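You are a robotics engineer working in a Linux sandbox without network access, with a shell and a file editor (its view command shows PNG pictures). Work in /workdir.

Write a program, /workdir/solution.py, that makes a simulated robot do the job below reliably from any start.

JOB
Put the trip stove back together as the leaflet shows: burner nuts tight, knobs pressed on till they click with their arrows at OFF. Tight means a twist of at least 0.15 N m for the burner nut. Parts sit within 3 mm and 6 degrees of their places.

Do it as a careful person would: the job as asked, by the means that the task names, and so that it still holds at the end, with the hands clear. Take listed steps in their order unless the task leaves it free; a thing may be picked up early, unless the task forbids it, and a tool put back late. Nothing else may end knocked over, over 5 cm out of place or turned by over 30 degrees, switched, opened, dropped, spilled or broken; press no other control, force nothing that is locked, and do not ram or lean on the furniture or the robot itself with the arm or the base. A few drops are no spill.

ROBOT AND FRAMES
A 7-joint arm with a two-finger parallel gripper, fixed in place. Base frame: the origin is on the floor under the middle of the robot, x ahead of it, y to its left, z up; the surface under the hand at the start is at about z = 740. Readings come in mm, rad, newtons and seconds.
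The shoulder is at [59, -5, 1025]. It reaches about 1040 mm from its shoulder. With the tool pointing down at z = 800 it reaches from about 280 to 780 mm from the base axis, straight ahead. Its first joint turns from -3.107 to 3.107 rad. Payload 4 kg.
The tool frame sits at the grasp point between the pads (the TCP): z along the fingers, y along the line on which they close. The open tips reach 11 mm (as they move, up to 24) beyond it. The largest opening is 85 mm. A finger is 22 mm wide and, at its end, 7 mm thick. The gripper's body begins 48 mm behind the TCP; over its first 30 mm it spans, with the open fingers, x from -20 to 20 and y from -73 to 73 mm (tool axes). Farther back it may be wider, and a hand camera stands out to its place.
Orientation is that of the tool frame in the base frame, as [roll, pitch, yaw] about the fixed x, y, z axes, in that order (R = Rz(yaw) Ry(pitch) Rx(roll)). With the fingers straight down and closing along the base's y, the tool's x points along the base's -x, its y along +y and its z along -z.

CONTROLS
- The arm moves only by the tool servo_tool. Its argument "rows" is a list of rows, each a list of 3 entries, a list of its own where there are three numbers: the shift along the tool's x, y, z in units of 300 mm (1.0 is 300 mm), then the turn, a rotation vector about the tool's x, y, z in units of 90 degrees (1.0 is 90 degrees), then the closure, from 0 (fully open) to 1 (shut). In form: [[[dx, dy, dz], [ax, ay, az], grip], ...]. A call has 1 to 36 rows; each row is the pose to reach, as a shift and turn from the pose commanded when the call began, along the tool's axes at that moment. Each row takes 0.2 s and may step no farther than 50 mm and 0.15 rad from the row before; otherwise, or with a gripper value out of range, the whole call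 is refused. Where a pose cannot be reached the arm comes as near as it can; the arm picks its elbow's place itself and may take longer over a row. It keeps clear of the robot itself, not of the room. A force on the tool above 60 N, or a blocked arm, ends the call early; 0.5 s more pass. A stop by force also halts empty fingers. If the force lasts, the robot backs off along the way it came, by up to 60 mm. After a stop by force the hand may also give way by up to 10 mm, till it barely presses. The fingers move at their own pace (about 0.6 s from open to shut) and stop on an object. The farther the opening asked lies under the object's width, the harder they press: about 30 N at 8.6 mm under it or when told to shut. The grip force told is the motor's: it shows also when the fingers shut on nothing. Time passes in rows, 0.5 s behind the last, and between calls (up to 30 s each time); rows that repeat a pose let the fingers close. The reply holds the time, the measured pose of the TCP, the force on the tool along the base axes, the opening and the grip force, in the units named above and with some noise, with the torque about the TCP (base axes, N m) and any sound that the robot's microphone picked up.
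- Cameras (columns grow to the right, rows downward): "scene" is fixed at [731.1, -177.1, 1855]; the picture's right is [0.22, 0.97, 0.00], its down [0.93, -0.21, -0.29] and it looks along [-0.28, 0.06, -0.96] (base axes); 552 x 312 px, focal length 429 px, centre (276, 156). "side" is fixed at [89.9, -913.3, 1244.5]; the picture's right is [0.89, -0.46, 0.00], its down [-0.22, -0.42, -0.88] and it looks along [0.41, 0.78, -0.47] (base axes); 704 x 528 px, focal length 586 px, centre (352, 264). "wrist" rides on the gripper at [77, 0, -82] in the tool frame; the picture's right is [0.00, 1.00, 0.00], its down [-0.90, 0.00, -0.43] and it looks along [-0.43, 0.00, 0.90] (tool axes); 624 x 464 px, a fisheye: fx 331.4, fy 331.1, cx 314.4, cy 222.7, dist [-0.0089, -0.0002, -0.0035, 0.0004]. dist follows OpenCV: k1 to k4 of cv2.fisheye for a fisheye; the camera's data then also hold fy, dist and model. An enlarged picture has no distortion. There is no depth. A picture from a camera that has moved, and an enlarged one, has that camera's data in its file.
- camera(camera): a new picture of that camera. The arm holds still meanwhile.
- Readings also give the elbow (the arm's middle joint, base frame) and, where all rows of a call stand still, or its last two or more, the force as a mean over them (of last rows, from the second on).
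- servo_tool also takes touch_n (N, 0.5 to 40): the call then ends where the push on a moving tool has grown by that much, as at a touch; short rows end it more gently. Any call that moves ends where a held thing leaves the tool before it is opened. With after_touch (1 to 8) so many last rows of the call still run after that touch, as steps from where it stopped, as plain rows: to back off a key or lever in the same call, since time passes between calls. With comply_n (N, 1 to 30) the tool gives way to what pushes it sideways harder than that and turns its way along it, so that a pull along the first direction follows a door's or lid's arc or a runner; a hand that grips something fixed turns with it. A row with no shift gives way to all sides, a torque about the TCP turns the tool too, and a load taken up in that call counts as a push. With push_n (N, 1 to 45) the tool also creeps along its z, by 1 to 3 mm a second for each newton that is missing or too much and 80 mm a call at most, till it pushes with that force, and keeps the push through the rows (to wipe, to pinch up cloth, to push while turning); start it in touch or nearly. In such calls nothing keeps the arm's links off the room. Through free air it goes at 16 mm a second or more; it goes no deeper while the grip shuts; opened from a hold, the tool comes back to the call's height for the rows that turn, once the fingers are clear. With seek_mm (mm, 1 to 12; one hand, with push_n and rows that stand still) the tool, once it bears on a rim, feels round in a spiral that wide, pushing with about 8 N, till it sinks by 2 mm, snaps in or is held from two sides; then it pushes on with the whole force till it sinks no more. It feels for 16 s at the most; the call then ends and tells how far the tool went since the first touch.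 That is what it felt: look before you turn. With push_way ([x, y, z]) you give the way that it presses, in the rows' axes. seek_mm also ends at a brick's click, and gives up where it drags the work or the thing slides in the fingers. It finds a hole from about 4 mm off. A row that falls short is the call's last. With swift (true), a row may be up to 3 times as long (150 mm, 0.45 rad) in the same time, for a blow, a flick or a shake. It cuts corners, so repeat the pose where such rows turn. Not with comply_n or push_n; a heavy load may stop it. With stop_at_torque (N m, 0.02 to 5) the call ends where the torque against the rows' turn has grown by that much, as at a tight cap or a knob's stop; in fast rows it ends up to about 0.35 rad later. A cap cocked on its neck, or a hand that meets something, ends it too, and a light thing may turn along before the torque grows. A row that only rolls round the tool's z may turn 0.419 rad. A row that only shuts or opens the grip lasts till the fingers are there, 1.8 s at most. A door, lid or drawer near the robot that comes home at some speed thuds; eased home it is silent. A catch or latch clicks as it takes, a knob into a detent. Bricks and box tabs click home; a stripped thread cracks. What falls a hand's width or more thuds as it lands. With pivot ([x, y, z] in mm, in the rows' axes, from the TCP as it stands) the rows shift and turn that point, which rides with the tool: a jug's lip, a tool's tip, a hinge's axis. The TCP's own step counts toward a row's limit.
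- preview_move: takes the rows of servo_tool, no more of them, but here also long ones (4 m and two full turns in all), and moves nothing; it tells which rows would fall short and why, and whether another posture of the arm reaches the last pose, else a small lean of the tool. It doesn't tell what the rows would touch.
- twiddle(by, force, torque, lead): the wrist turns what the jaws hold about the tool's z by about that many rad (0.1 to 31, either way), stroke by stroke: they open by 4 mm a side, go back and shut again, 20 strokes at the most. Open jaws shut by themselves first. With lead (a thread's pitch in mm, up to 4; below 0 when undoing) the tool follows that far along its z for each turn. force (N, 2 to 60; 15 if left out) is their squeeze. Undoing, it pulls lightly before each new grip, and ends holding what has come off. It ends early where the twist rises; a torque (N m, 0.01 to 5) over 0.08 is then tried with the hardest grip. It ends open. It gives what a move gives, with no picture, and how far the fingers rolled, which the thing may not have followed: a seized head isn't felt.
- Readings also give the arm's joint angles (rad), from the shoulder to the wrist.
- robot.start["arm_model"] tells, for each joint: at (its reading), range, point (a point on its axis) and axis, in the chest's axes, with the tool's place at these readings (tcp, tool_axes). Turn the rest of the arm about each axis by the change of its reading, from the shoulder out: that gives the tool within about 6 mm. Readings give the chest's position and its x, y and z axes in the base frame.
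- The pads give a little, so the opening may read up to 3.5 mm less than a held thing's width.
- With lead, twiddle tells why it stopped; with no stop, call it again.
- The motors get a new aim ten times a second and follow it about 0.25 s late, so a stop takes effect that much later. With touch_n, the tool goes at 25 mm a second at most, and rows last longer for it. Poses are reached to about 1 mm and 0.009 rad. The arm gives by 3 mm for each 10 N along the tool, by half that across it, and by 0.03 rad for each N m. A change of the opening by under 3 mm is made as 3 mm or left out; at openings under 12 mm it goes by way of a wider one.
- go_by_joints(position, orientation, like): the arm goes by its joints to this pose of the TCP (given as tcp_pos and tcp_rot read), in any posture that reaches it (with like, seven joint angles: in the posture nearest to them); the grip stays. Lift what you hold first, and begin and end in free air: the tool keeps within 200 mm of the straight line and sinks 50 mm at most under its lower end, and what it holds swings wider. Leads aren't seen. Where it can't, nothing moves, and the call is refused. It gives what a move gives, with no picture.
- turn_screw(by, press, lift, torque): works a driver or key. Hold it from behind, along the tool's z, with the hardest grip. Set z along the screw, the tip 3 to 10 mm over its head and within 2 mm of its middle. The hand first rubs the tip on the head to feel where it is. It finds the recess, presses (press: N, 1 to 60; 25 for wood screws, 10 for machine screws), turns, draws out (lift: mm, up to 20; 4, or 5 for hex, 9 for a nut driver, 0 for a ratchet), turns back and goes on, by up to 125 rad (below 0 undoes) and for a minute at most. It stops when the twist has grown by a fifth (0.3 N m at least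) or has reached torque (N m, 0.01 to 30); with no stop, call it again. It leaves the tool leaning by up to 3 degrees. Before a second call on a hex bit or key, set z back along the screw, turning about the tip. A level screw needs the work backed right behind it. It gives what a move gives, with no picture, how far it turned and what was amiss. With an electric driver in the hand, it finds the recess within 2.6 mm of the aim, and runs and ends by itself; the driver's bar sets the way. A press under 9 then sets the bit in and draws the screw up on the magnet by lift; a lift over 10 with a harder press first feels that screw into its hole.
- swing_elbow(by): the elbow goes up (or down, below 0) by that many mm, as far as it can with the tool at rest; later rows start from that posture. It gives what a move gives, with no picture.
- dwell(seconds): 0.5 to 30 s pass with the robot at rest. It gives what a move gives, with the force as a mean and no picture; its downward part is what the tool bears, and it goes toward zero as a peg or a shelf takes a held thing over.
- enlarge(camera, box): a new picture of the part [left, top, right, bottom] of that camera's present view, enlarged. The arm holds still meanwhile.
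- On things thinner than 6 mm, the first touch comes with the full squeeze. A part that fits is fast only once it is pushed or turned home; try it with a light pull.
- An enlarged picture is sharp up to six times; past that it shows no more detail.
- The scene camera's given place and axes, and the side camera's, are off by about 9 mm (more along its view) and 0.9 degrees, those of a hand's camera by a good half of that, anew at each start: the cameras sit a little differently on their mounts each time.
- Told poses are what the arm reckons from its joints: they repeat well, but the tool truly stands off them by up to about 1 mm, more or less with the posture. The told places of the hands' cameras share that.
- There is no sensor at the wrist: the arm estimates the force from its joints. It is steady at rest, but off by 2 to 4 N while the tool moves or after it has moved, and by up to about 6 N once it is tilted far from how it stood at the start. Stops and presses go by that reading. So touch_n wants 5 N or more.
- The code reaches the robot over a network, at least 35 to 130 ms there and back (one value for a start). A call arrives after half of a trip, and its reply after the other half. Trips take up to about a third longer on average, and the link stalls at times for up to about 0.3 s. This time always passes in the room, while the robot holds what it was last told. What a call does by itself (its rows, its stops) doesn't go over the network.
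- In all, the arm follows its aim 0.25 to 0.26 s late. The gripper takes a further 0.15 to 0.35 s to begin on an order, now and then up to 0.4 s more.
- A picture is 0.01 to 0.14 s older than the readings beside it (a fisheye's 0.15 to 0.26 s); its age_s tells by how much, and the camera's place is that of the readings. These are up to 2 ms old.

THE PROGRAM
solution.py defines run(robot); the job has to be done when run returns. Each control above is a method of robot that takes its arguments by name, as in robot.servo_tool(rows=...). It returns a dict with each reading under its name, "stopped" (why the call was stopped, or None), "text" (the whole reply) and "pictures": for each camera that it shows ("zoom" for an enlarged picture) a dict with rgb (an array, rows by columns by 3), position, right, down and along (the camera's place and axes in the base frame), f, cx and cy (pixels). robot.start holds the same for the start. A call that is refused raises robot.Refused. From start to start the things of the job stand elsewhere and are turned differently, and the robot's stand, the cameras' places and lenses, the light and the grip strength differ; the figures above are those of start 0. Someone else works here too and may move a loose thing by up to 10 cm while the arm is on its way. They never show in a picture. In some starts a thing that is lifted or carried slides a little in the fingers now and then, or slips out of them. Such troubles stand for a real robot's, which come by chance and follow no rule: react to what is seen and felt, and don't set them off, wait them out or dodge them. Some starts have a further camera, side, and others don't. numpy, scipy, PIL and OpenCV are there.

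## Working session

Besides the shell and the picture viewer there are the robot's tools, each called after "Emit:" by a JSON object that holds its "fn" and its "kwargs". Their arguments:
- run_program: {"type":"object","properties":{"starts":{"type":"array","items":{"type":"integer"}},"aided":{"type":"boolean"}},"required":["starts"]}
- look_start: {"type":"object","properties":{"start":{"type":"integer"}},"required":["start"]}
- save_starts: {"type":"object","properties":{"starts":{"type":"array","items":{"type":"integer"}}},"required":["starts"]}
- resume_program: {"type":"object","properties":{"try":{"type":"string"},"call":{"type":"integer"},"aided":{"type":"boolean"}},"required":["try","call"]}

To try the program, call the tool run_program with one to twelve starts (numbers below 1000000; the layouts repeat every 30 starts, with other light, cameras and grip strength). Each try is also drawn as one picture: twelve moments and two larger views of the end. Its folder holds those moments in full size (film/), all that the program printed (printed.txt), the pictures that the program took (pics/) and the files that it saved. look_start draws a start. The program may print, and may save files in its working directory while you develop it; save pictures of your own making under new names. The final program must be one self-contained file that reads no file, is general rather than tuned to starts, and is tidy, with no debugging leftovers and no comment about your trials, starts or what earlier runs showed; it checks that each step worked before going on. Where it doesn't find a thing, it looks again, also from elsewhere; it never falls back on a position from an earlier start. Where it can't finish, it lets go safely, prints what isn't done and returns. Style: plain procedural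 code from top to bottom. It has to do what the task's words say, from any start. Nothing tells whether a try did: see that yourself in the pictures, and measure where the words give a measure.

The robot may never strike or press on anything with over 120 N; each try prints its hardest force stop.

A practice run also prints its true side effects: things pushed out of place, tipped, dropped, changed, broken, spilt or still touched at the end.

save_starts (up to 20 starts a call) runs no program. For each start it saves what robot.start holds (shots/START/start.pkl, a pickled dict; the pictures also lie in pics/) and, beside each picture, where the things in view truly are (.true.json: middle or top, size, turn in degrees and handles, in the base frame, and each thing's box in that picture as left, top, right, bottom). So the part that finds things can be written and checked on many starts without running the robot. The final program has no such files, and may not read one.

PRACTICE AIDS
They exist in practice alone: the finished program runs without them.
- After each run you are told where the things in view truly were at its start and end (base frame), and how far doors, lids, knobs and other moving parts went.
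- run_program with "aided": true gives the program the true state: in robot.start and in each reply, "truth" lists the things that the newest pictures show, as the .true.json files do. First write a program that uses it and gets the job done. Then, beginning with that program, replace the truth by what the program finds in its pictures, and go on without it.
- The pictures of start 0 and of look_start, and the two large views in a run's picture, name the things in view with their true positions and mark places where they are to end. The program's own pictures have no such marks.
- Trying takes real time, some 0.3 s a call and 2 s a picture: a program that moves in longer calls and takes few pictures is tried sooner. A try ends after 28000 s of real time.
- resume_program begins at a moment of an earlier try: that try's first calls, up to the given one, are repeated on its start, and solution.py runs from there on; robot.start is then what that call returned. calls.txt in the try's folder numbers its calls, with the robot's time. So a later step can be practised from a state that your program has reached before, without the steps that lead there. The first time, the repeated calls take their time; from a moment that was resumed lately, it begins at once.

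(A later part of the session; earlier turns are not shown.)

```bash
cd /workdir && cat src/07_job.py src/dev.py src/t2.py
```

```text
# ---------------------------------------------------------------- taking a part

def top_of(kind, pose):
    return pose[0] + pose[1][:, 2] * KINDS[kind]["height"]


def in_hand(kind):
    return abs(S.now["grip_width"] - KINDS[kind]["width"]) < 3.5 and S.now["grip_force"] > 8


def choose(kind):
    """The loose part of a kind to take next. Looks round the table when none is known."""
    for again in (False, True, None):
        known = sorted((part for part in S.loose if part["kind"] == kind), key=lambda part: -part["score"])
        if known:
            return min(known[:missing(kind)], key=lambda part: np.linalg.norm(part["pose"][0] - S.shoulder) - 300 * part["score"])
        if again is not None:
            survey([other for other in KINDS if ("rack" in KINDS[other]) == ("rack" in KINDS[kind])], again)
    raise GiveUp(f"no loose {kind} was found")


def closer_look(part, pick):
    """Looks at a part from just over it. Gives it as it lies now, or None if it is not there."""
    kind, (position, axes) = part["kind"], part["pose"]
    travel(hover(pick, part))
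    view = look(top_of(kind, part["pose"]), KINDS[kind]["half"][0] + 55)
    forget(part)
    if "rack" in KINDS[kind]:
        found = find_kind(view, kind, position, 40, yaw_of(axes) + np.arange(-0.1, 0.11, 0.025), 0.5)
        found = [other for other in found if abs((other["pose"][0] - position) @ axes[:, 1]) < 20]
    else:
        note_parts(view, [other for other in KINDS if "circles" in KINDS[other] and other != kind], position, 85)
        found = find_kind(view, kind, position, 30, least=0.45)
    if not found:
        return None
    fresh = found[0]
    if kind == KNOB:
        fresh["pose"] = arrow_pose(view, fresh["pose"])
    S.loose = [other for other in S.loose if not overlap(fresh, other) and not overlap(other, fresh)] + [fresh]
    return fresh


def look_round(point, kind):
    """Searches the table round a point from higher up."""
    travel(viewpoint(table_point(point, kind) + KINDS[kind]["height"] * UP, 290))
    note_parts(look(), [other for other in KINDS if ("rack" in KINDS[other]) == ("rack" in KINDS[kind])], point, 220)


def approach(kind, place, avoid):
    """Finds a part and comes over it. Gives the part and the plan for it, or None."""
    part = choose(kind)
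    plan = plan_grasp(part, place, avoid)
    for _ in range(3):
        S.closure = 1 - min(FULL_OPENING, KINDS[kind]["width"] + 16) / FULL_OPENING
        fresh = closer_look(part, plan[0])
        if fresh is None:
            look_round(part["pose"][0], kind)
            return None
        shift = (fresh["pose"][0] - part["pose"][0]) @ part["pose"][1]
        part, plan = fresh, plan_grasp(fresh, place, avoid)
        if np.hypot(*shift[:2]) < 12 and ("rack" not in KINDS[kind] or abs(shift[1]) < 4):
            break
    return part, plan


def grasp(part, plan):
    """Takes a part and lifts it clear. Gives what is held, or None."""
    kind, spec = part["kind"], KINDS[part["kind"]]
    pick, opening, taken, _ = plan
    above = lifted(pick, spec["height"] - spec["tips"] + 8)
    S.closure = 1 - opening / FULL_OPENING
    if np.linalg.norm(above[1] - S.aim[1]) > 0.3 or np.hypot(*(above[0] - S.aim[0])[:2]) > 8:
        travel(lifted(above, 22))
    settle(*above) if "rack" in spec else move(*above)
    rise(pick[0][2] - tool_pose()[0][2], step=5, touch_n=7)
    short = tool_pose()[0][2] - pick[0][2]
    say("grasp", kind, "short %.1f" % short, S.now["stopped"] or "", "lean %.2f" % np.arcsin(-pick[1][2, 0]), "open", opening)
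    if short > 3:
        rise(40)
        return None
    if S.now["stopped"]:
        rise(1.2)
    jaws(0)
    say("shut", S.now["grip_width"], S.now["grip_force"], S.now["ft_force"])
    if not in_hand(kind):
        jaws(opening)
        rise(40)
        return None
    grip = grip_of(tool_pose(), taken)
    grip[0][1] = 0
    forget(part)
    look(top_of(kind, taken), spec["half"][0] * 1.15 + 10)
    if "rack" in spec:
        rise(28, step=10)
        look(top_of(kind, lifted(taken, 28)), spec["half"][0] * 1.15 + 10)
    return dict(kind=kind, grip=grip, origin=taken, pitch=-np.arcsin(-pick[1][2, 0]))


# ---------------------------------------------------------------- setting a part in

def held_pose(held):
    position, axes = tool_pose()
    return position + axes @ held["grip"][0], axes @ held["grip"][1]


def best_fit(view, outline, pose, starts, slack):
    """The best of the fits that begin at some shifts (x, z) from a pose, and its support."""
    poses = [fit(view, outline, shifted(pose, np.array([x, 0, z, 0, 0, 0.0])), slack, (2.5, 1.2, 0.6)) for x, z in starts]
    scores = [support(view, outline, pose, 0.3)[1] for pose in poses]
    return poses[int(np.argmax(scores))], max(scores)


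def measure_grip(held):
    """Looks at a round part in the hand and corrects its pose in the tool's frame."""
    kind, expected = held["kind"], held_pose(held)
    view = look(top_of(kind, expected), KINDS[kind]["half"][0] * 1.15 + 10)
    if "rack" in KINDS[kind]:
        return
    outline = OUTLINES[kind]
    expected = expected[0], view["tool"][1] @ FLIP @ Rotation.from_rotvec([0, held["pitch"], 0]).as_matrix()
    level, level_score = best_fit(view, outline, expected, ((0, 0), (-3, 0), (3, 0)), (3, 1, 0, 0, 0, 0))
    slid, slid_score = best_fit(view, outline, level, ((0, 0), (-2, -3), (-4, -6)), (4, 1, 4, 0, 0.08, 0))
    shift, turn = grip_of(expected, slid)
    moved = slid_score > level_score + 0.08 and (abs(shift[2]) > 2.5 or abs(turn[0, 2]) > 0.07)
    say("in hand", kind, grip_of(expected, level)[0], "%.2f" % level_score, shift, "%.1f %.2f" % (np.degrees(turn[0, 2]), slid_score), "MOVED" * moved)
    if max(level_score, slid_score) < 0.4:
        return
    pose = slid if moved else level
    if moved:
        held["pitch"] += np.arcsin(turn[0, 2])
    axes = pose[1] @ expected[1].T @ held_pose(held)[1]
    held["grip"] = grip_of(view["tool"], arrow_pose(view, (pose[0], axes)) if kind == KNOB else (pose[0], axes))
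    held["grip"][0][1] = 0


def stand_beside(held, placed):
    """Stands a bar or a screen on the bare top beside its place. That levels it in the fingers and
    tells how far it has slid; a picture then tells where its end is."""
    kind = held["kind"]
    x, y, _ = (placed[0] - S.stove[0]) @ S.stove[1]
    way = (np.sign(x - np.sign(x) * POSTS[1][0]) * 17, 0) if kind == BAR else (0, -12) if y > 100 else (-14 * np.sign(x), 0)
    spot = on_stove(x + way[0], y + way[1]), placed[1]
    goal = carrying(spot, held["grip"])
    settle(np.array([*goal[0][:2], S.aim[0][2]]), goal[1])
    rise(-KINDS[kind]["entry"] - depth_of(kind) - 20, step=4, touch_n=16)
    view = look(top_of(kind, spot), 110)
    front = OUTLINES[kind][OUTLINES[kind][:, 0] * (spot[1][:, 0] @ S.aim[1][:, 0]) > 24]
    poses = [fit(view, front, shifted(spot, np.array([x, 0, 0, 0, 0, 0.0])), (3, 2, 0, 0, 0, 0.01), (2.5, 1.2, 0.6))
             for x in (0, -4, 4, -8, 8)]
    pose = max(poses, key=lambda pose: support(view, front[abs(front[:, 3]) > 0.5], pose, 0.4)[1])
    old = held["grip"][0]
    held["grip"] = grip_of(view["tool"], (pose[0], spot[1]))[0] * [1, 0, 1], held["grip"][1]
    say("stood", old, held["grip"][0], S.now["grip_width"])
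    rise(KINDS[kind]["entry"] + 10, step=10)


def insert(held, placed):
    """Lowers a held part on to its place. True once it is down."""
    kind = held["kind"]
    over = KINDS[kind]["entry"] + min(depth_of(kind) + 6, 50)
    travel(lifted(carrying(placed, held["grip"]), over + 8), held)
    if not in_hand(kind):
        return False
    say("stove ok", stove_in_place())
    measure_grip(held)
    offsets = [(0, 0), (0, 0), (0, 2), (0, -2), (2, 0), (-2, 0), (0, 3.5), (0, -3.5)]
    for offset in offsets:
        goal = carrying((placed[0] + placed[1] @ [*offset, 0], placed[1]), held["grip"])
        settle(*lifted(goal, over))
        rise(goal[0][2] - 4 - tool_pose()[0][2], step=4, touch_n=12 if "rack" in KINDS[kind] else 8)
        gap = tool_pose()[0][2] - goal[0][2]
        say("insert", kind, offset, "gap %.1f" % gap, (tool_pose()[0] - goal[0])[:2], S.now["ft_force"], S.now["grip_width"], (S.now["stopped"] or "")[:20])
        if not in_hand(kind):
            return False
        if kind == NUT:
            follow([S.aim] * 4, push_n=10, seek_mm=4)
            gap = tool_pose()[0][2] - goal[0][2]
            say("seek", "gap %.1f" % gap, (tool_pose()[0] - goal[0])[:2], S.now["text"].split("1.0]]")[-1].replace("\n", " | "))
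        if gap < {NUT: 7.8, BAR: 2.5, SCREEN: 2.5}.get(kind, 5):
            return True
        rise(KINDS[kind]["entry"] + 10, step=10)
        stand_beside(held, placed) if "rack" in KINDS[kind] else measure_grip(held)
    return False


def let_go(kind, height=45):
    jaws(KINDS[kind]["width"] + (7 if kind == BAR else 10))
    rise(height + 25 * (kind == SCREEN))
    follow([S.aim])


def seated(kind, placed):
    """Looks whether a part sits at its place."""
    view = look(top_of(kind, placed), KINDS[kind]["half"][0] * 1.15 + 10)
    pose = arrow_pose(view, placed) if kind == KNOB else placed
    slack = (2, 2, 0, 0, 0, 0.01) if "rack" in KINDS[kind] else (2, 2, 2, 0.02, 0.02, 0.05 * (kind == KNOB))
    outline = KNOB_OUTLINE if kind == KNOB else OUTLINES[kind]
    pose = fit(view, outline, pose, slack, (2.5, 1.2, 0.6))
    shift, turn = grip_of(placed, pose)
    good = support(view, outline, pose, 0.4)[1]
    say("seated", kind, shift, np.degrees(Rotation.from_matrix(turn).as_rotvec()), "%.2f" % good)
    return good > 0.4 and np.linalg.norm(shift) < 3


def tighten(place):
    """Runs a nut that sits on its stud down the thread and draws it tight."""
    opening, start = KINDS[NUT]["width"] + 9, back_heading()
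    foot = S.nut_foot
    tool = holding(NUT, (np.array([*place[0][:2], foot]), None), start - 0.0, 0)
    move(*lifted(tool, 4))
    heading = bearing(place[0])
    turned = 0.0
    for _ in range(14):
        height = tool[0][2] - turned / (2 * np.pi)
        first = np.array([*tool[0][:2], height]), attitude(heading + 2.3)
        here = heading + wrap(yaw_of(S.aim[1] @ FLIP) - heading)
        count = int(np.ceil(abs(heading + 2.3 - here) / 0.38))
        follow([(S.aim[0], attitude(here + (heading + 2.3 - here) * k / count)) for k in range(1, count + 1)])
        settle(*first)
        jaws(0)
        say("nut grip", S.now["grip_width"], S.now["ft_force"], S.now["moment"], S.now["joint angles"])
        if not in_hand(NUT):
            jaws(opening)
            return False
        origin = S.aim[0]
        follow([(origin - turn / (2 * np.pi) * UP, attitude(heading + 2.3 - turn)) for turn in np.linspace(0, 4.6, 14)[1:]],
               stop_at_torque=0.3)
        stroke = 2.3 - wrap(yaw_of(tool_pose()[1] @ FLIP) - heading)
        turned += stroke
        stopped = S.now["stopped"]
        say("stroke %.2f %.1f" % (stroke, turned), S.now["tcp_pos"], S.now["ft_force"], S.now["moment"], (stopped or "")[:70])
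        if stopped and (turned > 31 or stroke < 0.8):
            break
        jaws(opening)
    for _ in range(5):
        S.now = S.robot.twiddle(by=8, force=15, torque=0.3, lead=1)
        S.aim, S.closure = tool_pose(), 1 - S.now["grip_width"] / FULL_OPENING
        say("twiddle", S.now["tcp_pos"], S.now["moment"], S.now["joint angles"], S.now["text"].split("1.0]]")[-1].replace("\n", " | "))
        if S.now["stopped"]:
            break
    dev_after_twiddle()
    tight = bool(S.now["stopped"])
    rise(25)
    move(*lifted(tool, 40))
    follow([S.aim] * 2)
    return tight


def press_knob(place):
    """Takes a knob that sits on its stem by the rib, which lines the arrow up, and presses it home."""
    axes = attitude(yaw_of(place[1]))
    down = np.array([*place[0][:2], S.stove[0][2] + 3.4 + 12 + 1.5 + tip_length(9)])
    rise(26)
    S.closure = 1 - 19 / FULL_OPENING
    settle(down + 16 * UP, axes)
    rise(-16, step=4, touch_n=7)
    jaws(0)
    say("rib", S.now["grip_width"], tool_pose()[0] - down, S.now["ft_force"])
    heard = False
    for force in (12, 24, 34):
        follow([S.aim] * 6, push_n=force)
        say("press", force, tool_pose()[0] - down, S.now["ft_force"], S.now["text"].split("heard")[1:])
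        heard |= "heard" in S.now["text"]
    jaws(22)
    rise(40)
    follow([S.aim])
    return heard


def mount(kind, place):
    """Fetches a part of a kind and sets it at its place."""
    avoid = []
    for _ in range(8):
        found = approach(kind, place, avoid)
        if found is None:
            continue
        part, plan = found
        held = grasp(part, plan)
        if held is None:
            avoid.append(yaw_of(plan[0][1] @ FLIP))
            continue
        if not insert(held, plan[3]):
            say("LOST" if not in_hand(kind) else "STUCK", kind, S.now["text"][-300:])
            if in_hand(kind):
                raise GiveUp(f"a {kind} does not go in")
            if "rack" in KINDS[kind] and tool_pose()[0][2] > plan[0][0][2] + 60:
                look()
                S.mounted.append(dict(kind=kind, pose=place))
                return
            point = tool_pose()[0]
            look()
            S.closure = 0.0
            look_round(point, kind)
            continue
        S.nut_foot = held_pose(held)[0][2]
        if kind in (NUT, KNOB):
            jaws(KINDS[kind]["width"] + 9)
            done = tighten(place) if kind == NUT else press_knob(place)
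        else:
            let_go(kind)
            done = True
        if not (seated(kind, place if kind == KNOB else plan[3]) and done):
            say("NOT SEATED", kind)
        S.mounted.append(dict(kind=kind, pose=place))
        return
    raise GiveUp(f"a {kind} could not be mounted")


def steps():
    """The leaflet's steps in their order: a kind of part and its place on the stove (x, y, turn)."""
    burners = [(kind, (x, y, np.pi / 2)) for kind in (PAN, BRASS, COPPER, PLATE, NUT) for x, y in POSTS[::-1]]
    return (burners + [(KNOB, (x, y, np.pi / 2)) for x, y in STEMS[::-1]]
            + [(BAR, place) for place in BAR_PLACES] + [(SCREEN, place) for place in SCREEN_PLACES])


def run(robot):
    begin(robot)
    try:
        views = find_stove()
        say("stove", S.stove[0], np.degrees(yaw_of(S.stove[1])), S.fix[:3], np.degrees(S.fix[3:]))
        S.leaflet = (on_stove(0, 140, -STOVE_HEIGHT), S.stove[1]), 330
        find_leaflet(views + survey(list(KINDS)))
        say("found", {kind: sum(part["kind"] == kind for part in S.loose) for kind in KINDS})
        for kind, (x, y, turn) in dev_steps(steps()):
            place = on_stove(x, y, KINDS[kind]["seat"]), S.stove[1] @ about_z(turn)
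            try:
                mount(kind, place)
            except GiveUp as reason:
                print("Not done:", reason)
                if S.now["grip_force"] > 8:
                    raise
                S.mounted.append(dict(kind=kind, pose=place))
        travel((on_stove(0, -60, 280), attitude(back_heading(), -0.23)))
        look()
    except GiveUp as reason:
        print("Not done:", reason)


# ================= development only
import pickle, time
DEVLOG = []
_look = look
def look(at=None, radius=0.0):
    import inspect
    view = _look(at, radius)
    rec = {k: v for k, v in view.items() if k not in ("image", "rgb")}
    rec.update(png=cv2.imencode(".png", view["rgb"], [cv2.IMWRITE_PNG_COMPRESSION, 1])[1], tag=inspect.stack(0)[1].function, t=S.now["t"], zoom=at is not None, at=at,
               truth=S.now.get("truth"), joints=S.now["joint angles"],
               state={k: v for k, v in vars(S).items() if k not in ("robot", "now", "lens")})
    with open("log.pkl", "ab") as f:
        pickle.dump(rec, f)
    return view
def say(*a):
    with open("say.txt", "a") as f:
        print("[%6.1f]" % S.now["t"], *a, file=f)
np.set_printoptions(precision=2, suppress=True, linewidth=200)
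_begin = begin
def begin(robot):
    class R:
        Refused = robot.Refused
        start = robot.start
        def __getattr__(self, name):
            def call(**k):
                r = getattr(robot, name)(**k)
                if "tcp_pos" in r:
                    with open("calls.pkl", "ab") as f:
                        pickle.dump((name, k, {a: b for a, b in r.items() if a != "pictures"}), f)
                    if "heard" in r["text"]:
                        say("HEARD", name, r["text"].split("heard")[1].split("\n")[0])
                return r
            return call
    _begin(R())
def dev_steps(s):
    return s
def dev_after_twiddle():
    pass
def dev_after_twiddle():
    if sum(p["kind"] == NUT for p in S.mounted) == 1:
        for torque in (0.5, 1.0):
            S.now = S.robot.twiddle(by=2, force=15, torque=torque, lead=1)
            S.aim, S.closure = tool_pose(), 1 - S.now["grip_width"] / FULL_OPENING
            say("TEST twiddle", torque, S.now["text"].split("1.0]]")[-1].replace("\n", " | "))
```

```bash
cd /workdir && cat src/03_see.py src/04_stove.py
```

```text
# ---------------------------------------------------------------- pictures

def told_camera(picture):
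    axes = np.column_stack([picture["right"], picture["down"], picture["along"]])
    return np.array(picture["position"], float), Rotation.from_matrix(axes).as_matrix()


def corrected(camera, fix):
    return camera[0] + camera[1] @ fix[:3], camera[1] @ Rotation.from_rotvec(fix[3:]).as_matrix()


def camera_at(pose):
    return pose[0] + pose[1] @ S.mount[0], pose[1] @ S.mount[1]


def project(view, points, camera=None):
    """Array columns and rows at which points appear in a view."""
    eye, axes = camera or corrected(view["camera"], S.fix)
    x, y, z = np.moveaxis((points - eye) @ axes, -1, 0)
    if "dist" in view:
        radius = np.maximum(np.hypot(x, y), 1e-9)
        angle = np.arctan2(radius, z)
        scale = angle * np.polyval([*view["dist"][::-1], 1], angle ** 2) / radius
    else:
        scale = 1 / np.maximum(z, 1e-3)
    return np.stack([view["cx"] + view["f"] * x * scale, view["cy"] + view.get("fy", view["f"]) * y * scale], -1) - 0.5


def look(at=None, radius=0.0):
    """A picture of the hand's camera: all of it, or enlarged round a point."""
    if at is None:
        view = dict(S.robot.camera(camera="wrist")["pictures"]["wrist"])
    else:
        camera = corrected(camera_at(tool_pose()), S.fix)
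        size = np.array(S.lens["rgb"].shape[1::-1])
        half = np.clip(S.lens["f"] * radius / np.linalg.norm(at - camera[0]), 55, size[1] / 2 - 1)
        middle = np.clip(project(S.lens, at, camera), half, size - half)
        box = [int(v) for v in (*(middle - half), *(middle + half))]
        view = dict(S.robot.enlarge(camera="wrist", box=box)["pictures"]["zoom"])
    view.update(camera=told_camera(view), tool=tool_pose(), opening=S.now["grip_width"],
                image=cv2.GaussianBlur(view["rgb"].astype(np.float32), (0, 0), 0.7 if at is None else 1.2))
    return view


def sample(view, pixels):
    pixels = pixels.astype(np.float32)
    return cv2.remap(view["image"], pixels[..., 0], pixels[..., 1], cv2.INTER_LINEAR, borderMode=cv2.BORDER_REPLICATE)


def behind_hand(view, points):
    position, axes = view["tool"]
    eye = (corrected(view["camera"], S.fix)[0] - position) @ axes
    sight = (points - position) @ axes - eye
    half, tip = view["opening"] / 2, tip_length(view["opening"])
    hidden = np.zeros(points.shape[:-1], bool)
    for x in (21, 16, 12, 8, 4, 0, -4, -8, -12):
        share = (x - eye[0]) / np.minimum(sight[..., 0], -1e-6)
        y, z = abs(eye[1] + share * sight[..., 1]), eye[2] + share * sight[..., 2]
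        outer = np.interp(tip - z, [0, 18, 36, 60], [half + 10, half + 13, half + 24, 85])
        hidden |= (share < 1) & (z < (tip + 2 if x <= 12 else tip - 36)) & (y < outer) & ((y > half - 1.5) | (z < -42))
    return hidden


def behind_stove(eye, points):
    origin, axes = S.stove
    eye, points = (eye - origin) @ axes, (points - origin) @ axes
    crossing = points + (eye - points) * (points[..., 2] / (points[..., 2] - eye[2]))[..., None]
    return (points[..., 2] < -8) & (abs(crossing[..., 0]) < 212) & (abs(crossing[..., 1]) < 127)


def in_sight(view, points):
    eye, axes = corrected(view["camera"], S.fix)
    pixels = project(view, points)
    sight = points - eye
    seen = (pixels > 3).all(-1) & (pixels < np.array(view["rgb"].shape[1::-1]) - 4).all(-1)
    seen &= (sight @ axes[:, 2] > 0.55 * np.linalg.norm(sight, axis=-1)) & ~behind_hand(view, points)
    return seen if S.stove is None else seen & ~behind_stove(eye, points)


def plan_view(view, middle, half, cell):
    """A view redrawn on a level square: its points, their colours and which of them are in sight."""
    steps = np.arange(-int(half / cell), int(half / cell) + 1) * cell
    points = middle + np.stack([*np.meshgrid(steps, steps), np.zeros((len(steps),) * 2)], -1)
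    return points, sample(view, project(view, points)), in_sight(view, points)


# ---------------------------------------------------------------- outlines
# An outline is an array of rows: a point on an edge, the level outward normal there, and the sort of
# edge: any, one at a foot (seen only on the side that faces the camera), or one that is white inside.
ANY, FOOT, WHITE = 0, 1, 2


def circle(radius, z, sort=ANY):
    angles = np.linspace(0, 2 * np.pi, int(np.clip(4 * radius, 20, 96)), endpoint=False)
    x, y = np.cos(angles), np.sin(angles)
    return np.column_stack([radius * x, radius * y, 0 * x + z, x, y, 0 * x, 0 * x + sort])


def polygon(corners, z, spacing, sort=ANY):
    """The corners go round anticlockwise."""
    rows = []
    for a, b in zip(np.array(corners, float), np.roll(corners, -1, 0)):
        length = np.linalg.norm(b - a)
        for share in np.linspace(0, 1, max(6, int(length / spacing)) + 4)[2:-2]:
            rows.append([*(a + share * (b - a)), z, (b[1] - a[1]) / length, (a[0] - b[0]) / length, 0, sort])
    return np.array(rows)


def rectangle(x, y, z, spacing, sort=ANY):
    return polygon([(-x, -y), (x, -y), (x, y), (-x, y)], z, spacing, sort)


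STOVE_OUTLINE = rectangle(208, 123, -1.4, 6, WHITE)


def edge_field(channels, seen, weak, power):
    """Unit complex numbers that point across the edges, faded out where these are weaker than weak.

    With power 1 they point to the darker side; power 2 doubles the angle, so that the side does not count."""
    slopes = -(cv2.Sobel(channels, cv2.CV_32F, 1, 0) + 1j * cv2.Sobel(channels, cv2.CV_32F, 0, 1)) / 8
    field = np.atleast_3d(slopes ** power).mean(-1)
    return field / (abs(field) + weak ** power) * cv2.erode(seen.astype(np.uint8), np.ones((3, 3)))


def votes(field, outline, yaw, cell, power):
    """For each cell, the share of the outline that lies on edges if its middle is put there."""
    points = (outline[:, :3] @ about_z(yaw).T)[:, :2] / cell
    size = int(abs(points).max()) + 2
    kernel = np.zeros((2 * size + 1,) * 2, np.complex64)
    columns, rows = np.rint(points + size).astype(int).T
    np.add.at(kernel, (rows, columns), ((outline[:, 3] + 1j * outline[:, 4]) * np.exp(1j * yaw)) ** power / len(outline))
    return sum(cv2.filter2D(part(field).astype(np.float32), -1, np.ascontiguousarray(part(kernel)),
                            borderType=cv2.BORDER_CONSTANT) for part in (np.real, np.imag))


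def find_edges(view, outline, pose, reach):
    """Looks across an outline for the nearest clear edges, up to reach mm away.

    Gives the outline's points in sight, the pixels of their edges, the way across each in mm per pixel,
    and the contrast there."""
    points, normals = pose[0] + outline[:, :3] @ pose[1].T, outline[:, 3:6] @ pose[1].T
    eye, axes = corrected(view["camera"], S.fix)
    distance = np.linalg.norm(eye - points, axis=1)
    seen = in_sight(view, points) & ((outline[:, 6] != FOOT) | (((eye - points) * normals).sum(1) > 0.05 * distance))
    if not seen.any():
        return outline[:0, :3], np.zeros((0, 2)), np.zeros((0, 2)), np.zeros(0)
    points, normals = points[seen], normals[seen]
    scale = view["f"] / (distance[seen] if "dist" in view else (points - eye) @ axes[:, 2])
    pixels = project(view, points)
    along = project(view, points + np.cross(pose[1][:, 2], normals) * 0.1) - pixels
    along /= np.linalg.norm(along, axis=1)[:, None]
    across = along[:, ::-1] * [-1, 1]
    count = int(2 * reach * scale.mean()) + 4
    steps = np.arange(-count, count + 1) * 0.5
    profile = sum(sample(view, (pixels + shift * along)[:, None] + steps[:, None] * across[:, None])
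                  for shift in (-1.5, 0, 1.5)) / 3
    change = profile[:, :-2] - profile[:, 2:]
    slope = np.where(outline[seen, 6:] == WHITE, 1.7 * change[..., 2].clip(0), np.linalg.norm(change, axis=-1))
    peak = (slope[:, 1:-1] >= slope[:, 2:]) & (slope[:, 1:-1] >= slope[:, :-2])
    best = (slope[:, 1:-1] * peak * np.exp(-(steps[2:-2] / steps[-1]) ** 2)).argmax(1) + 1
    index = np.arange(len(best))
    before, at, after = (slope[index, best + k] for k in (-1, 0, 1))
    offset = steps[best + 1] + 0.5 * np.clip(0.5 * (before - after) / np.minimum(before - 2 * at + after, -1e-6), -1, 1)
    contrast = at * peak[index, best - 1] / (profile[index, best + 1].mean(-1) + 30)
    return outline[seen, :3], pixels + offset[:, None] * across, across / scale[:, None], contrast


def misfit(view, edges, pose, camera=None):
    points, pixels, across, _ = edges
    return ((project(view, pose[0] + points @ pose[1].T, camera) - pixels) * across).sum(1)


def clear_edges(view, outline, pose, reach):
    edges = find_edges(view, outline, pose, reach)
    return [values[edges[3] > 0.04] for values in edges]


def shifted(pose, change):
    return pose[0] + pose[1] @ change[:3], pose[1] @ Rotation.from_rotvec(change[3:]).as_matrix()


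def fit(view, outline, pose, slack, reaches):
    """Moves a pose till the outline lies on the view's edges. slack: how far it may well be off, in
    its own axes (three shifts, three turns); 0 holds a value fast."""
    slack, amounts = np.array(slack, float), np.zeros(6)
    camera = corrected(view["camera"], S.fix)
    for reach in reaches:
        edges = clear_edges(view, outline, shifted(pose, amounts * slack), reach)
        if len(edges[0]) < 8:
            break
        amounts = least_squares(
            lambda v: np.r_[misfit(view, edges, shifted(pose, v * slack), camera), 0.3 * v],
            amounts, loss="cauchy", f_scale=max(0.2, reach / 3), max_nfev=20).x
    return shifted(pose, amounts * slack)


def support(view, outline, pose, tolerance=0.5):
    """The share of an outline that is in sight, and the share of that which lies on edges."""
    edges = find_edges(view, outline, pose, 1.5 * tolerance)
    if len(edges[0]) < 8:
        return 0.0, 0.0
    on_edge = (abs(misfit(view, edges, pose)) < tolerance) & (edges[3] > 0.04)
    return len(on_edge) / (len(outline) - (outline[:, 6] == FOOT).sum() / 2), on_edge.mean()


# ---------------------------------------------------------------- finding the stove

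def spot_stove(view):
    """The pose of the white rectangle that faces the robot, or None."""
    middle = view["tool"][0] * [1, 1, 0] + (TABLE_Z + STOVE_HEIGHT) * UP
    points, colours, seen = plan_view(view, middle, 640, 4.0)
    field = edge_field(cv2.GaussianBlur(np.log(colours[..., 2] + 20), (0, 0), 1.6), seen, 0.04, 1)
    whiteness = cv2.blur(colours[..., 2] / (colours[..., 0] + 10) * seen, (40, 40)) / (cv2.blur(seen * 1.0, (40, 40)) + 1e-3)
    best = (-1.0, None)
    for yaw in bearing(middle) - np.pi / 2 + np.arange(-1.3, 1.3, 0.04):
        score = votes(field, STOVE_OUTLINE, yaw, 4.0, 1) * whiteness
        cell = np.unravel_index(score.argmax(), score.shape)
        if score[cell] > best[0]:
            best = score[cell], (points[cell], about_z(yaw))
    pose = fit(view, STOVE_OUTLINE, best[1], (20, 20, 10, 0.02, 0.02, 0.05), (20, 12, 6, 3))
    share, good = support(view, STOVE_OUTLINE, pose, 2.0)
    return (pose[0], about_z(yaw_of(pose[1]))) if share > 0.45 and good > 0.7 else None


def calibrate():
    """Fits the stove's pose and the true place of the hand's camera to views of the white top."""
    views = []
    for x, y, z, turn, lean in ((0, -60, 280, 0, -0.23), (-115, 0, 135, 1.57, 0), (0, -20, 110, 0, 0.3),
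                                (115, 0, 135, -1.57, 0), (0, 0, 110, 0, -0.42)):
        goal = on_stove(x, y, z), attitude(back_heading() + turn, lean)
        follow(between(S.aim, goal) + [goal] * 2)
        views.append(look())
    quality = solve_calibration(views)
    bare = np.array([[x, y, 0] for x in (-180, -20, 20, 180) for y in (-30, 0, 30, 55)])
    S.white = np.median(sample(views[0], project(views[0], S.stove[0] + bare @ S.stove[1].T)[None])[0], axis=0)
    return views if quality > 0.7 else None


def solve_calibration(views):
    rough = S.stove
    slack = np.array([6, 6, 6, 0.01, 0.01, 0.01, 20, 20, 20, 0.05])

    def unpack(amounts):
        values = amounts * slack
        return values[:6], shifted(rough, np.r_[values[6:9], 0, 0, values[9]])

    def errors(amounts, found):
        fix, stove = unpack(amounts)
        return np.concatenate([misfit(view, edges, stove, corrected(view["camera"], fix))
                               for view, edges in zip(views, found)] + [0.3 * amounts])

    seen = [fit(view, STOVE_OUTLINE, rough, (10, 10, 10, 0.02, 0.02, 0.02), (16, 8, 3)) for view in views]
    amounts = np.zeros(10)
    for reach in (3.0, 2.0, 1.5):
        found = [clear_edges(view, STOVE_OUTLINE, pose, reach) for view, pose in zip(views, seen)]
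        amounts = least_squares(errors, amounts, args=(found,), loss="soft_l1" if reach > 2 else "cauchy", f_scale=0.4).x
        S.fix, S.stove = unpack(amounts)
        seen = [S.stove] * len(views)
    return np.mean([support(view, STOVE_OUTLINE, S.stove, 1.0)[1] for view in views])


def find_stove():
    """Finds the stove and calibrates the camera on it. Gives the views that were taken of it."""
    for heading in (0.25, -0.3, 0.8, -0.85, 1.35):
        S.stove, S.fix = None, np.zeros(6)
        go_home(heading)
        S.stove = spot_stove(look())
        views = None if S.stove is None else calibrate()
        if views:
            return views
    raise GiveUp("the stove was not found")


def stove_in_place():
    share, good = support(look(), STOVE_OUTLINE, S.stove, 1.8)
    return share < 0.15 or good > 0.4


def viewpoint(point, distance):
    """A reachable pose from which the camera looks down on a point as steeply as it can."""
    heading = bearing(point)
    poses = []
    for slant in (0, 0.12, -0.12, 0.25, -0.25, 0.37, 0.5, 0.62):
        axes = attitude(heading, -0.23 - slant)
        eye = point + about_z(heading) @ [-distance * np.sin(slant), 0, distance * np.cos(slant)]
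        poses.append((eye - axes @ S.mount[0], axes))
    return min(poses, key=reach_fault)


def begin(robot):
    S.robot, S.now, S.lens = robot, robot.start, robot.start["pictures"]["wrist"]
    S.aim = tool_pose()
    S.closure = 0.0
    first, second = S.now["arm_model"]["point"][:2]
    S.shoulder = S.now["chest position"] + np.array([first[0], first[1], second[2]]) @ S.now["chest axes"]
    eye, axes = told_camera(S.lens)
    S.mount = (eye - S.aim[0]) @ S.aim[1], S.aim[1].T @ axes
    S.fix, S.stove, S.loose, S.mounted = np.zeros(6), None, [], []
```

```bash
cd /workdir && cat src/05_parts.py src/06_plan.py; cat cl.py
```

```text
# ---------------------------------------------------------------- finding the parts

def outline_of(kind):
    spec = KINDS[kind]
    if "circles" in spec:
        return np.vstack([circle(radius, z, FOOT if z < 2 else ANY) for radius, z in spec["circles"]])
    (length, width), rounding = spec["half"], spec["rounding"]
    z = spec["height"] - rounding
    sides = [[x, side * width, z, 0, side, 0, ANY] for x in np.arange(4 - length, length - 3, 2.5) for side in (-1, 1)]
    ends = [[side * (length - rounding + rounding * np.cos(a)), (width - rounding) * a + rounding * np.sin(a), z,
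             side * np.cos(a), np.sin(a), 0, ANY] for a in np.linspace(-0.7, 0.7, 9) for side in (-1, 1)]
    if kind == BAR:
        ends = [[side * length, y, z, side, 0, 0, ANY] for y in np.linspace(-2.5, 2.5, 9) for side in (-1, 1)]
    return np.array(sides + ends)


OUTLINES = {kind: outline_of(kind) for kind in KINDS}
RIMS = {kind: circle(*spec["circles"][0]) if "circles" in spec else OUTLINES[kind] for kind, spec in KINDS.items()}
ARROW = polygon([(-15.5, 0), (-2.3, -3.85), (-2.3, 3.85)], 24.5, 1, WHITE)
KNOB_OUTLINE = np.vstack([OUTLINES[KNOB], ARROW])


def colours_at(view, pose, points):
    """The colours, against the stove's white, of those of a part's points that are in sight."""
    points = pose[0] + points @ pose[1].T
    return ((sample(view, project(view, points)[None])[0] + 2) / S.white)[in_sight(view, points)]


def right_colour(view, kind, pose):
    rim, inward = RIMS[kind], KINDS[kind]["half"][1] * (1 if "rack" in KINDS[kind] else 0.3)
    colours = colours_at(view, pose, rim[:, :3] - inward * rim[:, 3:6])
    if not len(colours):
        return False
    red, blue = np.median(colours[:, ::2] / colours[:, 1:2], axis=0)
    return {PAN: red < 1.5 and blue > 0.65, BRASS: blue < 0.65, COPPER: red > 1.2 and blue < 0.8,
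            KNOB: red > 1.35 and blue > 0.74, SCREEN: red < 0.92}.get(kind, 0.85 < red < 1.27 and blue > 0.8)


def arrow_pose(view, pose):
    """A knob's pose, turned so that the arrow in the model lies on the white one."""
    def contrast(axes):
        white = colours_at(view, (pose[0], axes), np.array([[-x, y, 24.5] for x in (4, 6, 8, 10) for y in (-1, 0, 1)]))
        red = colours_at(view, (pose[0], axes), np.array([[x, y, 24.5] for x in (1, 5, 9) for y in (-2, 2)]))
        return np.mean(white[:, 1]) - np.mean(red[:, 1]) if len(white) > 6 and len(red) else -1

    axes = max((pose[1] @ about_z(turn) for turn in np.arange(0, 2 * np.pi, 0.07)), key=contrast)
    return fit(view, KNOB_OUTLINE, (pose[0], axes), (1, 1, 0, 0, 0, 0.1), (1.5, 0.8))


def find_kind(view, kind, middle, half, yaws=(0.0,), least=0.58):
    """Upright parts of a kind that stand at the level of middle, within half of it; the best first."""
    rim = RIMS[kind]
    distance = np.linalg.norm(middle + rim[0, 2] * UP - view["camera"][0])
    cell = float(np.clip(distance / 280, 0.7, 1.3))
    points, colours, seen = plan_view(view, middle + rim[0, 2] * UP, half + KINDS[kind]["half"][0] + 3, cell)
    field = edge_field(cv2.GaussianBlur(np.log(colours + 20), (0, 0), 0.8), seen, 0.02, 2)
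    scores = np.array([votes(field, rim, yaw, cell, 2) for yaw in yaws])
    score = scores.max(0) * (np.linalg.norm((points - middle)[..., :2], axis=-1) <= half)
    rows, columns = np.nonzero((score >= least) & (score >= cv2.dilate(score, np.ones((9, 9)))))
    found = []
    for row, column in sorted(zip(rows, columns), key=lambda at: -score[at])[:60]:
        pose = points[row, column] - rim[0, 2] * UP, about_z(yaws[scores[:, row, column].argmax()])
        part = dict(kind=kind, pose=pose, score=score[row, column], distance=np.linalg.norm(pose[0] - view["camera"][0]))
        if not any(overlap(part, other) for other in found) and right_colour(view, kind, pose):
            slack = (2, 2, 0, 0, 0, 0) if "circles" in KINDS[kind] else (5, 2, 0, 0, 0, 0.03)
            part["pose"] = fit(view, OUTLINES[kind], pose, slack, (2.0, 1.0))
            found.append(part)
    return found


def footprint(kind, pose):
    """A part as a box with rounded corners: x, y, yaw, half sizes without the rounding, rounding, top."""
    length, width = KINDS[kind]["half"]
    return [*pose[0][:2], yaw_of(pose[1]), length - width, 0, width, pose[0][2] + KINDS[kind]["height"]]


def side_distance(points, boxes):
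    """How far each of the points lies beside each of the boxes."""
    boxes = np.array(boxes, float)
    way = (points[..., 0, None] - boxes[:, 0] + 1j * (points[..., 1, None] - boxes[:, 1])) * np.exp(-1j * boxes[:, 2])
    x, y = abs(way.real) - boxes[:, 3], abs(way.imag) - boxes[:, 4]
    return np.hypot(x.clip(0), y.clip(0)) + np.minimum(np.maximum(x, y), 0) - boxes[:, 5]


def overlap(part, other):
    room = KINDS[part["kind"]]["half"][1] + (12 if part["kind"] == other["kind"] and "rack" in KINDS[part["kind"]] else -4)
    return side_distance(part["pose"][0], [footprint(other["kind"], other["pose"])])[0] < room


def missing(kind):
    return (4 if "rack" in KINDS[kind] else 2) - sum(part["kind"] == kind for part in S.mounted)


def table_point(point, kind=PAN):
    """The point under this one at which a loose part's foot lies."""
    return np.array([point[0], point[1], S.stove[0][2] - STOVE_HEIGHT + KINDS[kind].get("rack", 0)])


def note_parts(view, kinds, middle, half):
    """Brings the list of loose parts up to date with what a view shows round a point of the table."""
    for kind in [kind for kind in kinds if missing(kind)]:
        yaws = np.arange(0, np.pi, 0.05) if "rack" in KINDS[kind] else (0.0,)
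        for part in find_kind(view, kind, table_point(middle, kind), half, yaws):
            if side_distance(part["pose"][0], [stove_boxes()[0]])[0] > (60 if kind == SCREEN else 0):
                note(part)


def note(part):
    """Of two finds in the same spot, the clearer and nearer one stays."""
    rivals = [other for other in S.loose if overlap(part, other) or overlap(other, part)]
    if all(trust(other) <= trust(part) for other in rivals):
        S.loose = [other for other in S.loose if not any(other is rival for rival in rivals)] + [part]


def trust(part):
    return part["score"] - part["distance"] / 1000 + 0.15 * (part["kind"] == PAN)


def forget(part):
    S.loose = [other for other in S.loose if other is not part]


def find_leaflet(views):
    """The middle of the leaflet's lower edge and its axes: a grey patch that no view sees through."""
    grey = None
    for view in views:
        points, colours, seen = plan_view(view, on_stove(0, 260, -STOVE_HEIGHT), 480, 4.0)
        ratio = np.where(seen, np.minimum((colours[..., 2] + 2) / (colours[..., 0] + 2) * S.white[0] / S.white[2], 0.9), 9)
        grey = ratio if grey is None else np.minimum(grey, ratio)
    field = edge_field(cv2.GaussianBlur(np.minimum(grey, 0.9).astype(np.float32), (0, 0), 1.2), grey < 9, 0.02, 1)
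    behind = (points - S.stove[0]) @ S.stove[1][:, 1] > 190
    best = 0.15, (on_stove(0, 140, -STOVE_HEIGHT), S.stove[1]), 330
    for yaw in yaw_of(S.stove[1]) + np.arange(-0.5, 0.5, 0.04):
        score = votes(field, rectangle(208, 95, 0, 6), yaw, 4.0, 1) * behind
        cell = np.unravel_index(score.argmax(), score.shape)
        if score[cell] > best[0]:
            best = score[cell], (points[cell] - about_z(yaw) @ [0, 95, 0], about_z(yaw)), 215
    S.leaflet = best[1:]


def survey(kinds, again=False):
    """Looks over the table from above; again: from other places than the first time."""
    views = []
    for x, y, z, distance, half in SECOND_SURVEY if again else FIRST_SURVEY:
        racks = z > 0
        if racks and not any("rack" in KINDS[kind] for kind in kinds):
            continue
        travel(viewpoint(on_stove(x, y, z), distance))
        views.append(look())
        note_parts(views[-1], [kind for kind in kinds if ("rack" in KINDS[kind]) == racks], on_stove(x, y), half)
    return views


# ---------------------------------------------------------------- keeping clear of things

def stove_boxes():
    local = [(0, 0, 208, 123, 2, 0), (218, 40, 6, 20, 2, -8), (0, 112, 198, 6, 2, 24)]
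    local += [(x, y, 5, 6, 3, 24) for x in (-200.5, 200.5) for y in (-79, 100)]
    local += [(x, y, 0, 0, 9, 12) for x, y in SOCKETS] + [(x, y, 0, 0, 4, 13) for x, y in STEMS]
    local += [(x, y, 0, 0, radius, top) for x, y in POSTS for radius, top in ((9, 32), (3, STUD_TIP))]
    return [[*on_stove(x, y)[:2], yaw_of(S.stove[1]), a, b, rounding, S.stove[0][2] + top]
            for x, y, a, b, rounding, top in local]


def obstacles(but=None):
    parts = [part for part in S.loose + S.mounted if part is not but]
    racks = [[*part["pose"][0][:2], yaw_of(part["pose"][1]), 80, 16, 10, part["pose"][0][2] + 22]
             for part in S.loose if "rack" in KINDS[part["kind"]]]
    return np.array(stove_boxes() + racks + [footprint(part["kind"], part["pose"]) for part in parts])


def hand_shape(opening, held=None):
    """Balls (x, y, z, radius) in the tool's frame that fill the hand and the part that it holds."""
    half, tip = opening / 2, tip_length(opening)
    finger = [(x, half + 3.5, tip - 3.5, 4) for x in (-7.5, 0, 7.5)] + [(x, half + 4.5, tip - 20, 5.5) for x in (-6, 6)]
    finger += [(x, half + 9, tip - 40, 9) for x in (-4, 4)]
    finger += [(0, half + 19, tip - 54, 14), (0, 34 + 0.27 * opening, -60, 18), (0, 20, -68, 22)]
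    balls = [(x, side * y, z, radius) for x, y, z, radius in finger for side in (-1, 1)]
    balls += [(0, 0, -115, 46), (0, 0, -175, 48), (0, 0, -240, 52), (0, 0, -310, 65), (*(S.mount[0] - 10 * UP), 28)]
    if held is not None:
        rim = RIMS[held["kind"]][::5, :3] * [1, 1, 0]
        balls += [(*point, 2) for point in held["grip"][0] + (np.vstack([rim, rim / 2]) + 2 * UP) @ held["grip"][1].T]
    return np.array(balls, float)


def ball_places(poses, shape):
    return np.array([position + shape[:, :3] @ axes.T for position, axes in poses])


def room_gap(poses, shape):
    """The least distance to the leaflet and to the end of the stretch of table that is looked over."""
    places = ball_places(poses, shape)
    (origin, axes), half = S.leaflet
    x, y, z = np.moveaxis((places - origin) @ axes, -1, 0)
    leaflet = np.maximum.reduce([abs(x) - half, (0.5 * z - y) / 1.12, y - 200, z - 290])
    return (np.minimum(leaflet, 650 + (places - S.stove[0]) @ S.stove[1][:, 0]) - shape[:, 3]).min()


def clearance(poses, shape, boxes):
    places = ball_places(poses, shape)
    beside, over = side_distance(places, boxes), places[..., 2, None] - boxes[:, 6]
    gaps = np.hypot(beside.clip(0), over.clip(0)) + np.minimum(np.maximum(beside, over), 0) - shape[:, 3, None]
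    return min(gaps.min(), room_gap(poses, shape))


def route(stops, shape, margin):
    """Poses through the stops, raised where something is in the way and kept within reach."""
    poses = [stops[0]] + [pose for a, b in zip(stops, stops[1:]) for pose in between(a, b, 14)]
    places, boxes = ball_places(poses, shape), obstacles()
    room = (shape[:, 3, None] + margin) ** 2 - side_distance(places, boxes).clip(0) ** 2
    floors = np.where(room > 0, boxes[:, 6] + np.sqrt(room.clip(0)), 0).max(-1)
    floors = np.maximum(floors, S.stove[0][2] - STOVE_HEIGHT + margin + shape[:, 3])
    heights = np.array([pose[0][2] for pose in poses]) + (floors - places[..., 2]).max(1).clip(0)
    heights = np.array([heights[max(0, i - 4):i + 5].max() for i in range(len(poses))])
    heights = np.minimum(np.maximum.accumulate(heights), np.maximum.accumulate(heights[::-1])[::-1])
    path = []
    for i in [*range(0, len(poses) - 1, 3), len(poses) - 1]:
        position, axes = np.array([*poses[i][0][:2], heights[i]]), poses[i][1]
        span = wrist_of((position, axes)) - S.shoulder
        limits = np.sqrt(np.maximum(np.square(WRIST_RANGE) - span[2] ** 2, 170 ** 2))
        position[:2] += span[:2] * (np.clip(np.hypot(*span[:2]), *limits) / np.hypot(*span[:2]) - 1)
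        path.append((position, axes))
    return path + [stops[-1]]


def travel(goal, held=None):
    """Takes the hand, with what it holds, to a pose by a way that is free. True if it got there."""
    shape = hand_shape(max(S.now["grip_width"], (1 - S.closure) * FULL_OPENING), held)
    ends = [(pose[0] - S.stove[0]) @ S.stove[1] for pose in (S.aim, goal)]
    choices = [[S.aim, goal]]
    for (x, y, z), axes in zip(ends, (S.aim[1], goal[1])):
        if y > 40:
            choices += [[S.aim, (on_stove(x + shift, 20, z), axes), goal] for shift in (0, -50)]
    margin = 16 if held is None else 12 + depth_of(held["kind"])
    paths = [route(stops, shape, margin) for stops in choices]
    path = min(paths, key=lambda poses: len(poses) + max(0, 30 - room_gap(poses[2:-2] or poses, shape)))
    rows = []
    for pose in path:
        last = rows[-1] if rows else S.aim
        way = pose[0] - last[0]
        if np.linalg.norm(way) + 100 * np.linalg.norm(pose[1] - last[1]) > 0.01:
            pause = 2 if abs(way[2]) > 8 > np.hypot(*way[:2]) else 0
            rows += ([last] * pause + between(last, pose, 40) if way[2] < 0 else between(last, pose, 40) + [pose] * pause)
    return follow(rows + [goal] * 2)


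def depth_of(kind):
    """How far the fingers reach down a part: so far it may slide and still be held."""
    return KINDS[kind]["height"] - KINDS[kind]["tips"]


def holding(kind, pose, heading, lean):
    """The tool's pose that holds an upright part, with the lowest corner of the fingertips at the set height."""
    spec, axes = KINDS[kind], attitude(heading, lean)
    aside = np.clip(20 * lean, -4, 4) if spec["height"] < 12 else 0
    tips = pose[0] + about_z(heading) @ [-aside, 0, spec["tips"] + 11 * abs(np.sin(lean))]
    return tips - axes[:, 2] * tip_length(spec["width"]), axes


def grip_of(tool, pose):
    """A part's pose in the tool's frame."""
    return (pose[0] - tool[0]) @ tool[1], tool[1].T @ pose[1]


def carrying(pose, grip):
    """The tool's pose that puts a gripped part at a pose."""
    axes = pose[1] @ grip[1].T
    return pose[0] - axes @ grip[0], axes


def lifted(pose, height):
    return pose[0] + height * UP, pose[1]


def plan_grasp(part, place, avoid=()):
    """The best way to take a part and set it at its place: the tool's pose at the part, the opening to
    come with, and the part's pose as it is taken and as it is to stand."""
    kind, (position, axes) = part["kind"], part["pose"]
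    spec = KINDS[kind]
    if "rack" in spec:
        ways = [(yaw_of(axes) + a, yaw_of(place[1]) + b) for a in (0, np.pi) for b in (0, np.pi)]
    elif kind == KNOB:
        ways = [(yaw_of(axes) + turn, yaw_of(place[1]) + turn) for turn in np.arange(-3, 3, 0.2)]
    else:
        ways = [(back_heading() + turn, back_heading()) for turn in np.arange(-3, 3, 0.2)]
    boxes, lift = obstacles(part), 160 if kind == SCREEN else 80
    best = (np.inf,)
    for heading, final in ways:
        taken, placed = (position, about_z(heading)), (place[0], about_z(final))
        for lean in sorted(np.arange(-0.48, 0.41, 0.04), key=abs):
            pick, put = holding(kind, taken, heading, lean), holding(kind, placed, final, lean)
            cost = (400 if "rack" in spec else 60) * abs(lean) + 3 * abs(wrap(heading - final)) + 4 * abs(wrap(final - back_heading()))
            cost += 20 * sum(abs(wrap(heading - other)) < 0.5 for other in avoid)
            cost += 10 * sum(reach_fault(pose) for pose in (pick, lifted(pick, lift), put, lifted(put, 70)))
            for spare in (16, 12, 9):
                if cost >= best[0]:
                    break
                opening = spec["width"] + spare
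                gap = clearance([pick, lifted(pick, 30)], hand_shape(opening), boxes)
                gap = min(gap, clearance([put], hand_shape(spec["width"] + 8)[10:], boxes))
                total = cost + (16 - spare) + 0.5 * max(0, 20 - gap) + 10 * max(0, 5 - gap)
                if total < best[0]:
                    best = total, pick, opening, taken, placed
    return best[1:]


def hover(pick, part):
    """A pose over a grasp from which the camera sees all of the part."""
    rim = part["pose"][0] + RIMS[part["kind"]][:, :3] @ part["pose"][1].T
    shape, boxes = hand_shape(KINDS[part["kind"]]["width"] + 16), obstacles()
    choices = [(pick[0] + height * UP - back * pick[1][:, 0] * [1, 1, 0], pick[1])
               for height in (65, 90, 125) for back in (0, 25, 50)]
    return min(choices, key=lambda pose: 10 * reach_fault(pose) + 0.05 * np.linalg.norm(pose[0] - pick[0])
               + 60 * behind_stove(camera_at(pose)[0], rim).mean() + max(0, 15 - clearance([pose], shape, boxes)))
import pickle,glob,numpy as np
from scipy.spatial.transform import Rotation as R
np.set_printoptions(precision=1,suppress=True,linewidth=200)
def calls(run):
    out=[]
    with open(glob.glob(f'/workdir/runs/{run}')[0]+'/calls.pkl','rb') as f:
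        while True:
            try: out.append(pickle.load(f))
            except EOFError: return out
def held(r):
    p=np.array(r['tcp_pos']); A=R.from_euler('xyz',r['tcp_rot']).as_matrix()
    c=[t for t in r.get('truth') or [] if t['name']!='trip stove' and np.linalg.norm(((np.array(t['centre'])-p)@A)[:2])<18 and 0<((np.array(t['centre'])-p)@A)[2]<75]
    c.sort(key=lambda t:-t['centre'][2])
    return (c[0],(np.array(c[0]['centre'])-p)@A) if c else (None,None)
if __name__=='__main__':
    import sys
    for run in sys.argv[1:]:
        print('==',run); line=''; 
        for name,k,r in calls(run):
            if r['grip_force']>12 and name=='servo_tool':
                t,rel=held(r)
                if t is None: s='-'
                else:
                    if not line: line='%.0f %s w%.1f:'%(r['t'],t['name'][-6:],r['grip_width']); last=None
                    s=None
                    h=t['foot_top_z'][1]-t['foot_top_z'][0]
                    if last is None or np.abs(rel-last[0]).max()>1.6 or abs(h-last[1])>1.5: line+=' %.0f:%s t%d h%d'%(r['t'],rel.round().astype(int),t['tilt'],h); last=rel,h
            elif line: print(line); line=''
        if line: print(line)
```

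```bash
cd /workdir && sed -i 's/"MOVED" \* moved/"MOVED" * bool(moved)/' src/07_job.py && cat > src/t3.py <<'EOF'
def dev_steps(s):
    return [s[0], s[2], s[12]]
EOF
cat src/0*.py src/dev.py src/t3.py > solution.py && python3 -m pyflakes solution.py; python3 -c "import ast;ast.parse(open('solution.py').read())"
```

```text
python3.13: No module named pyflakes
```

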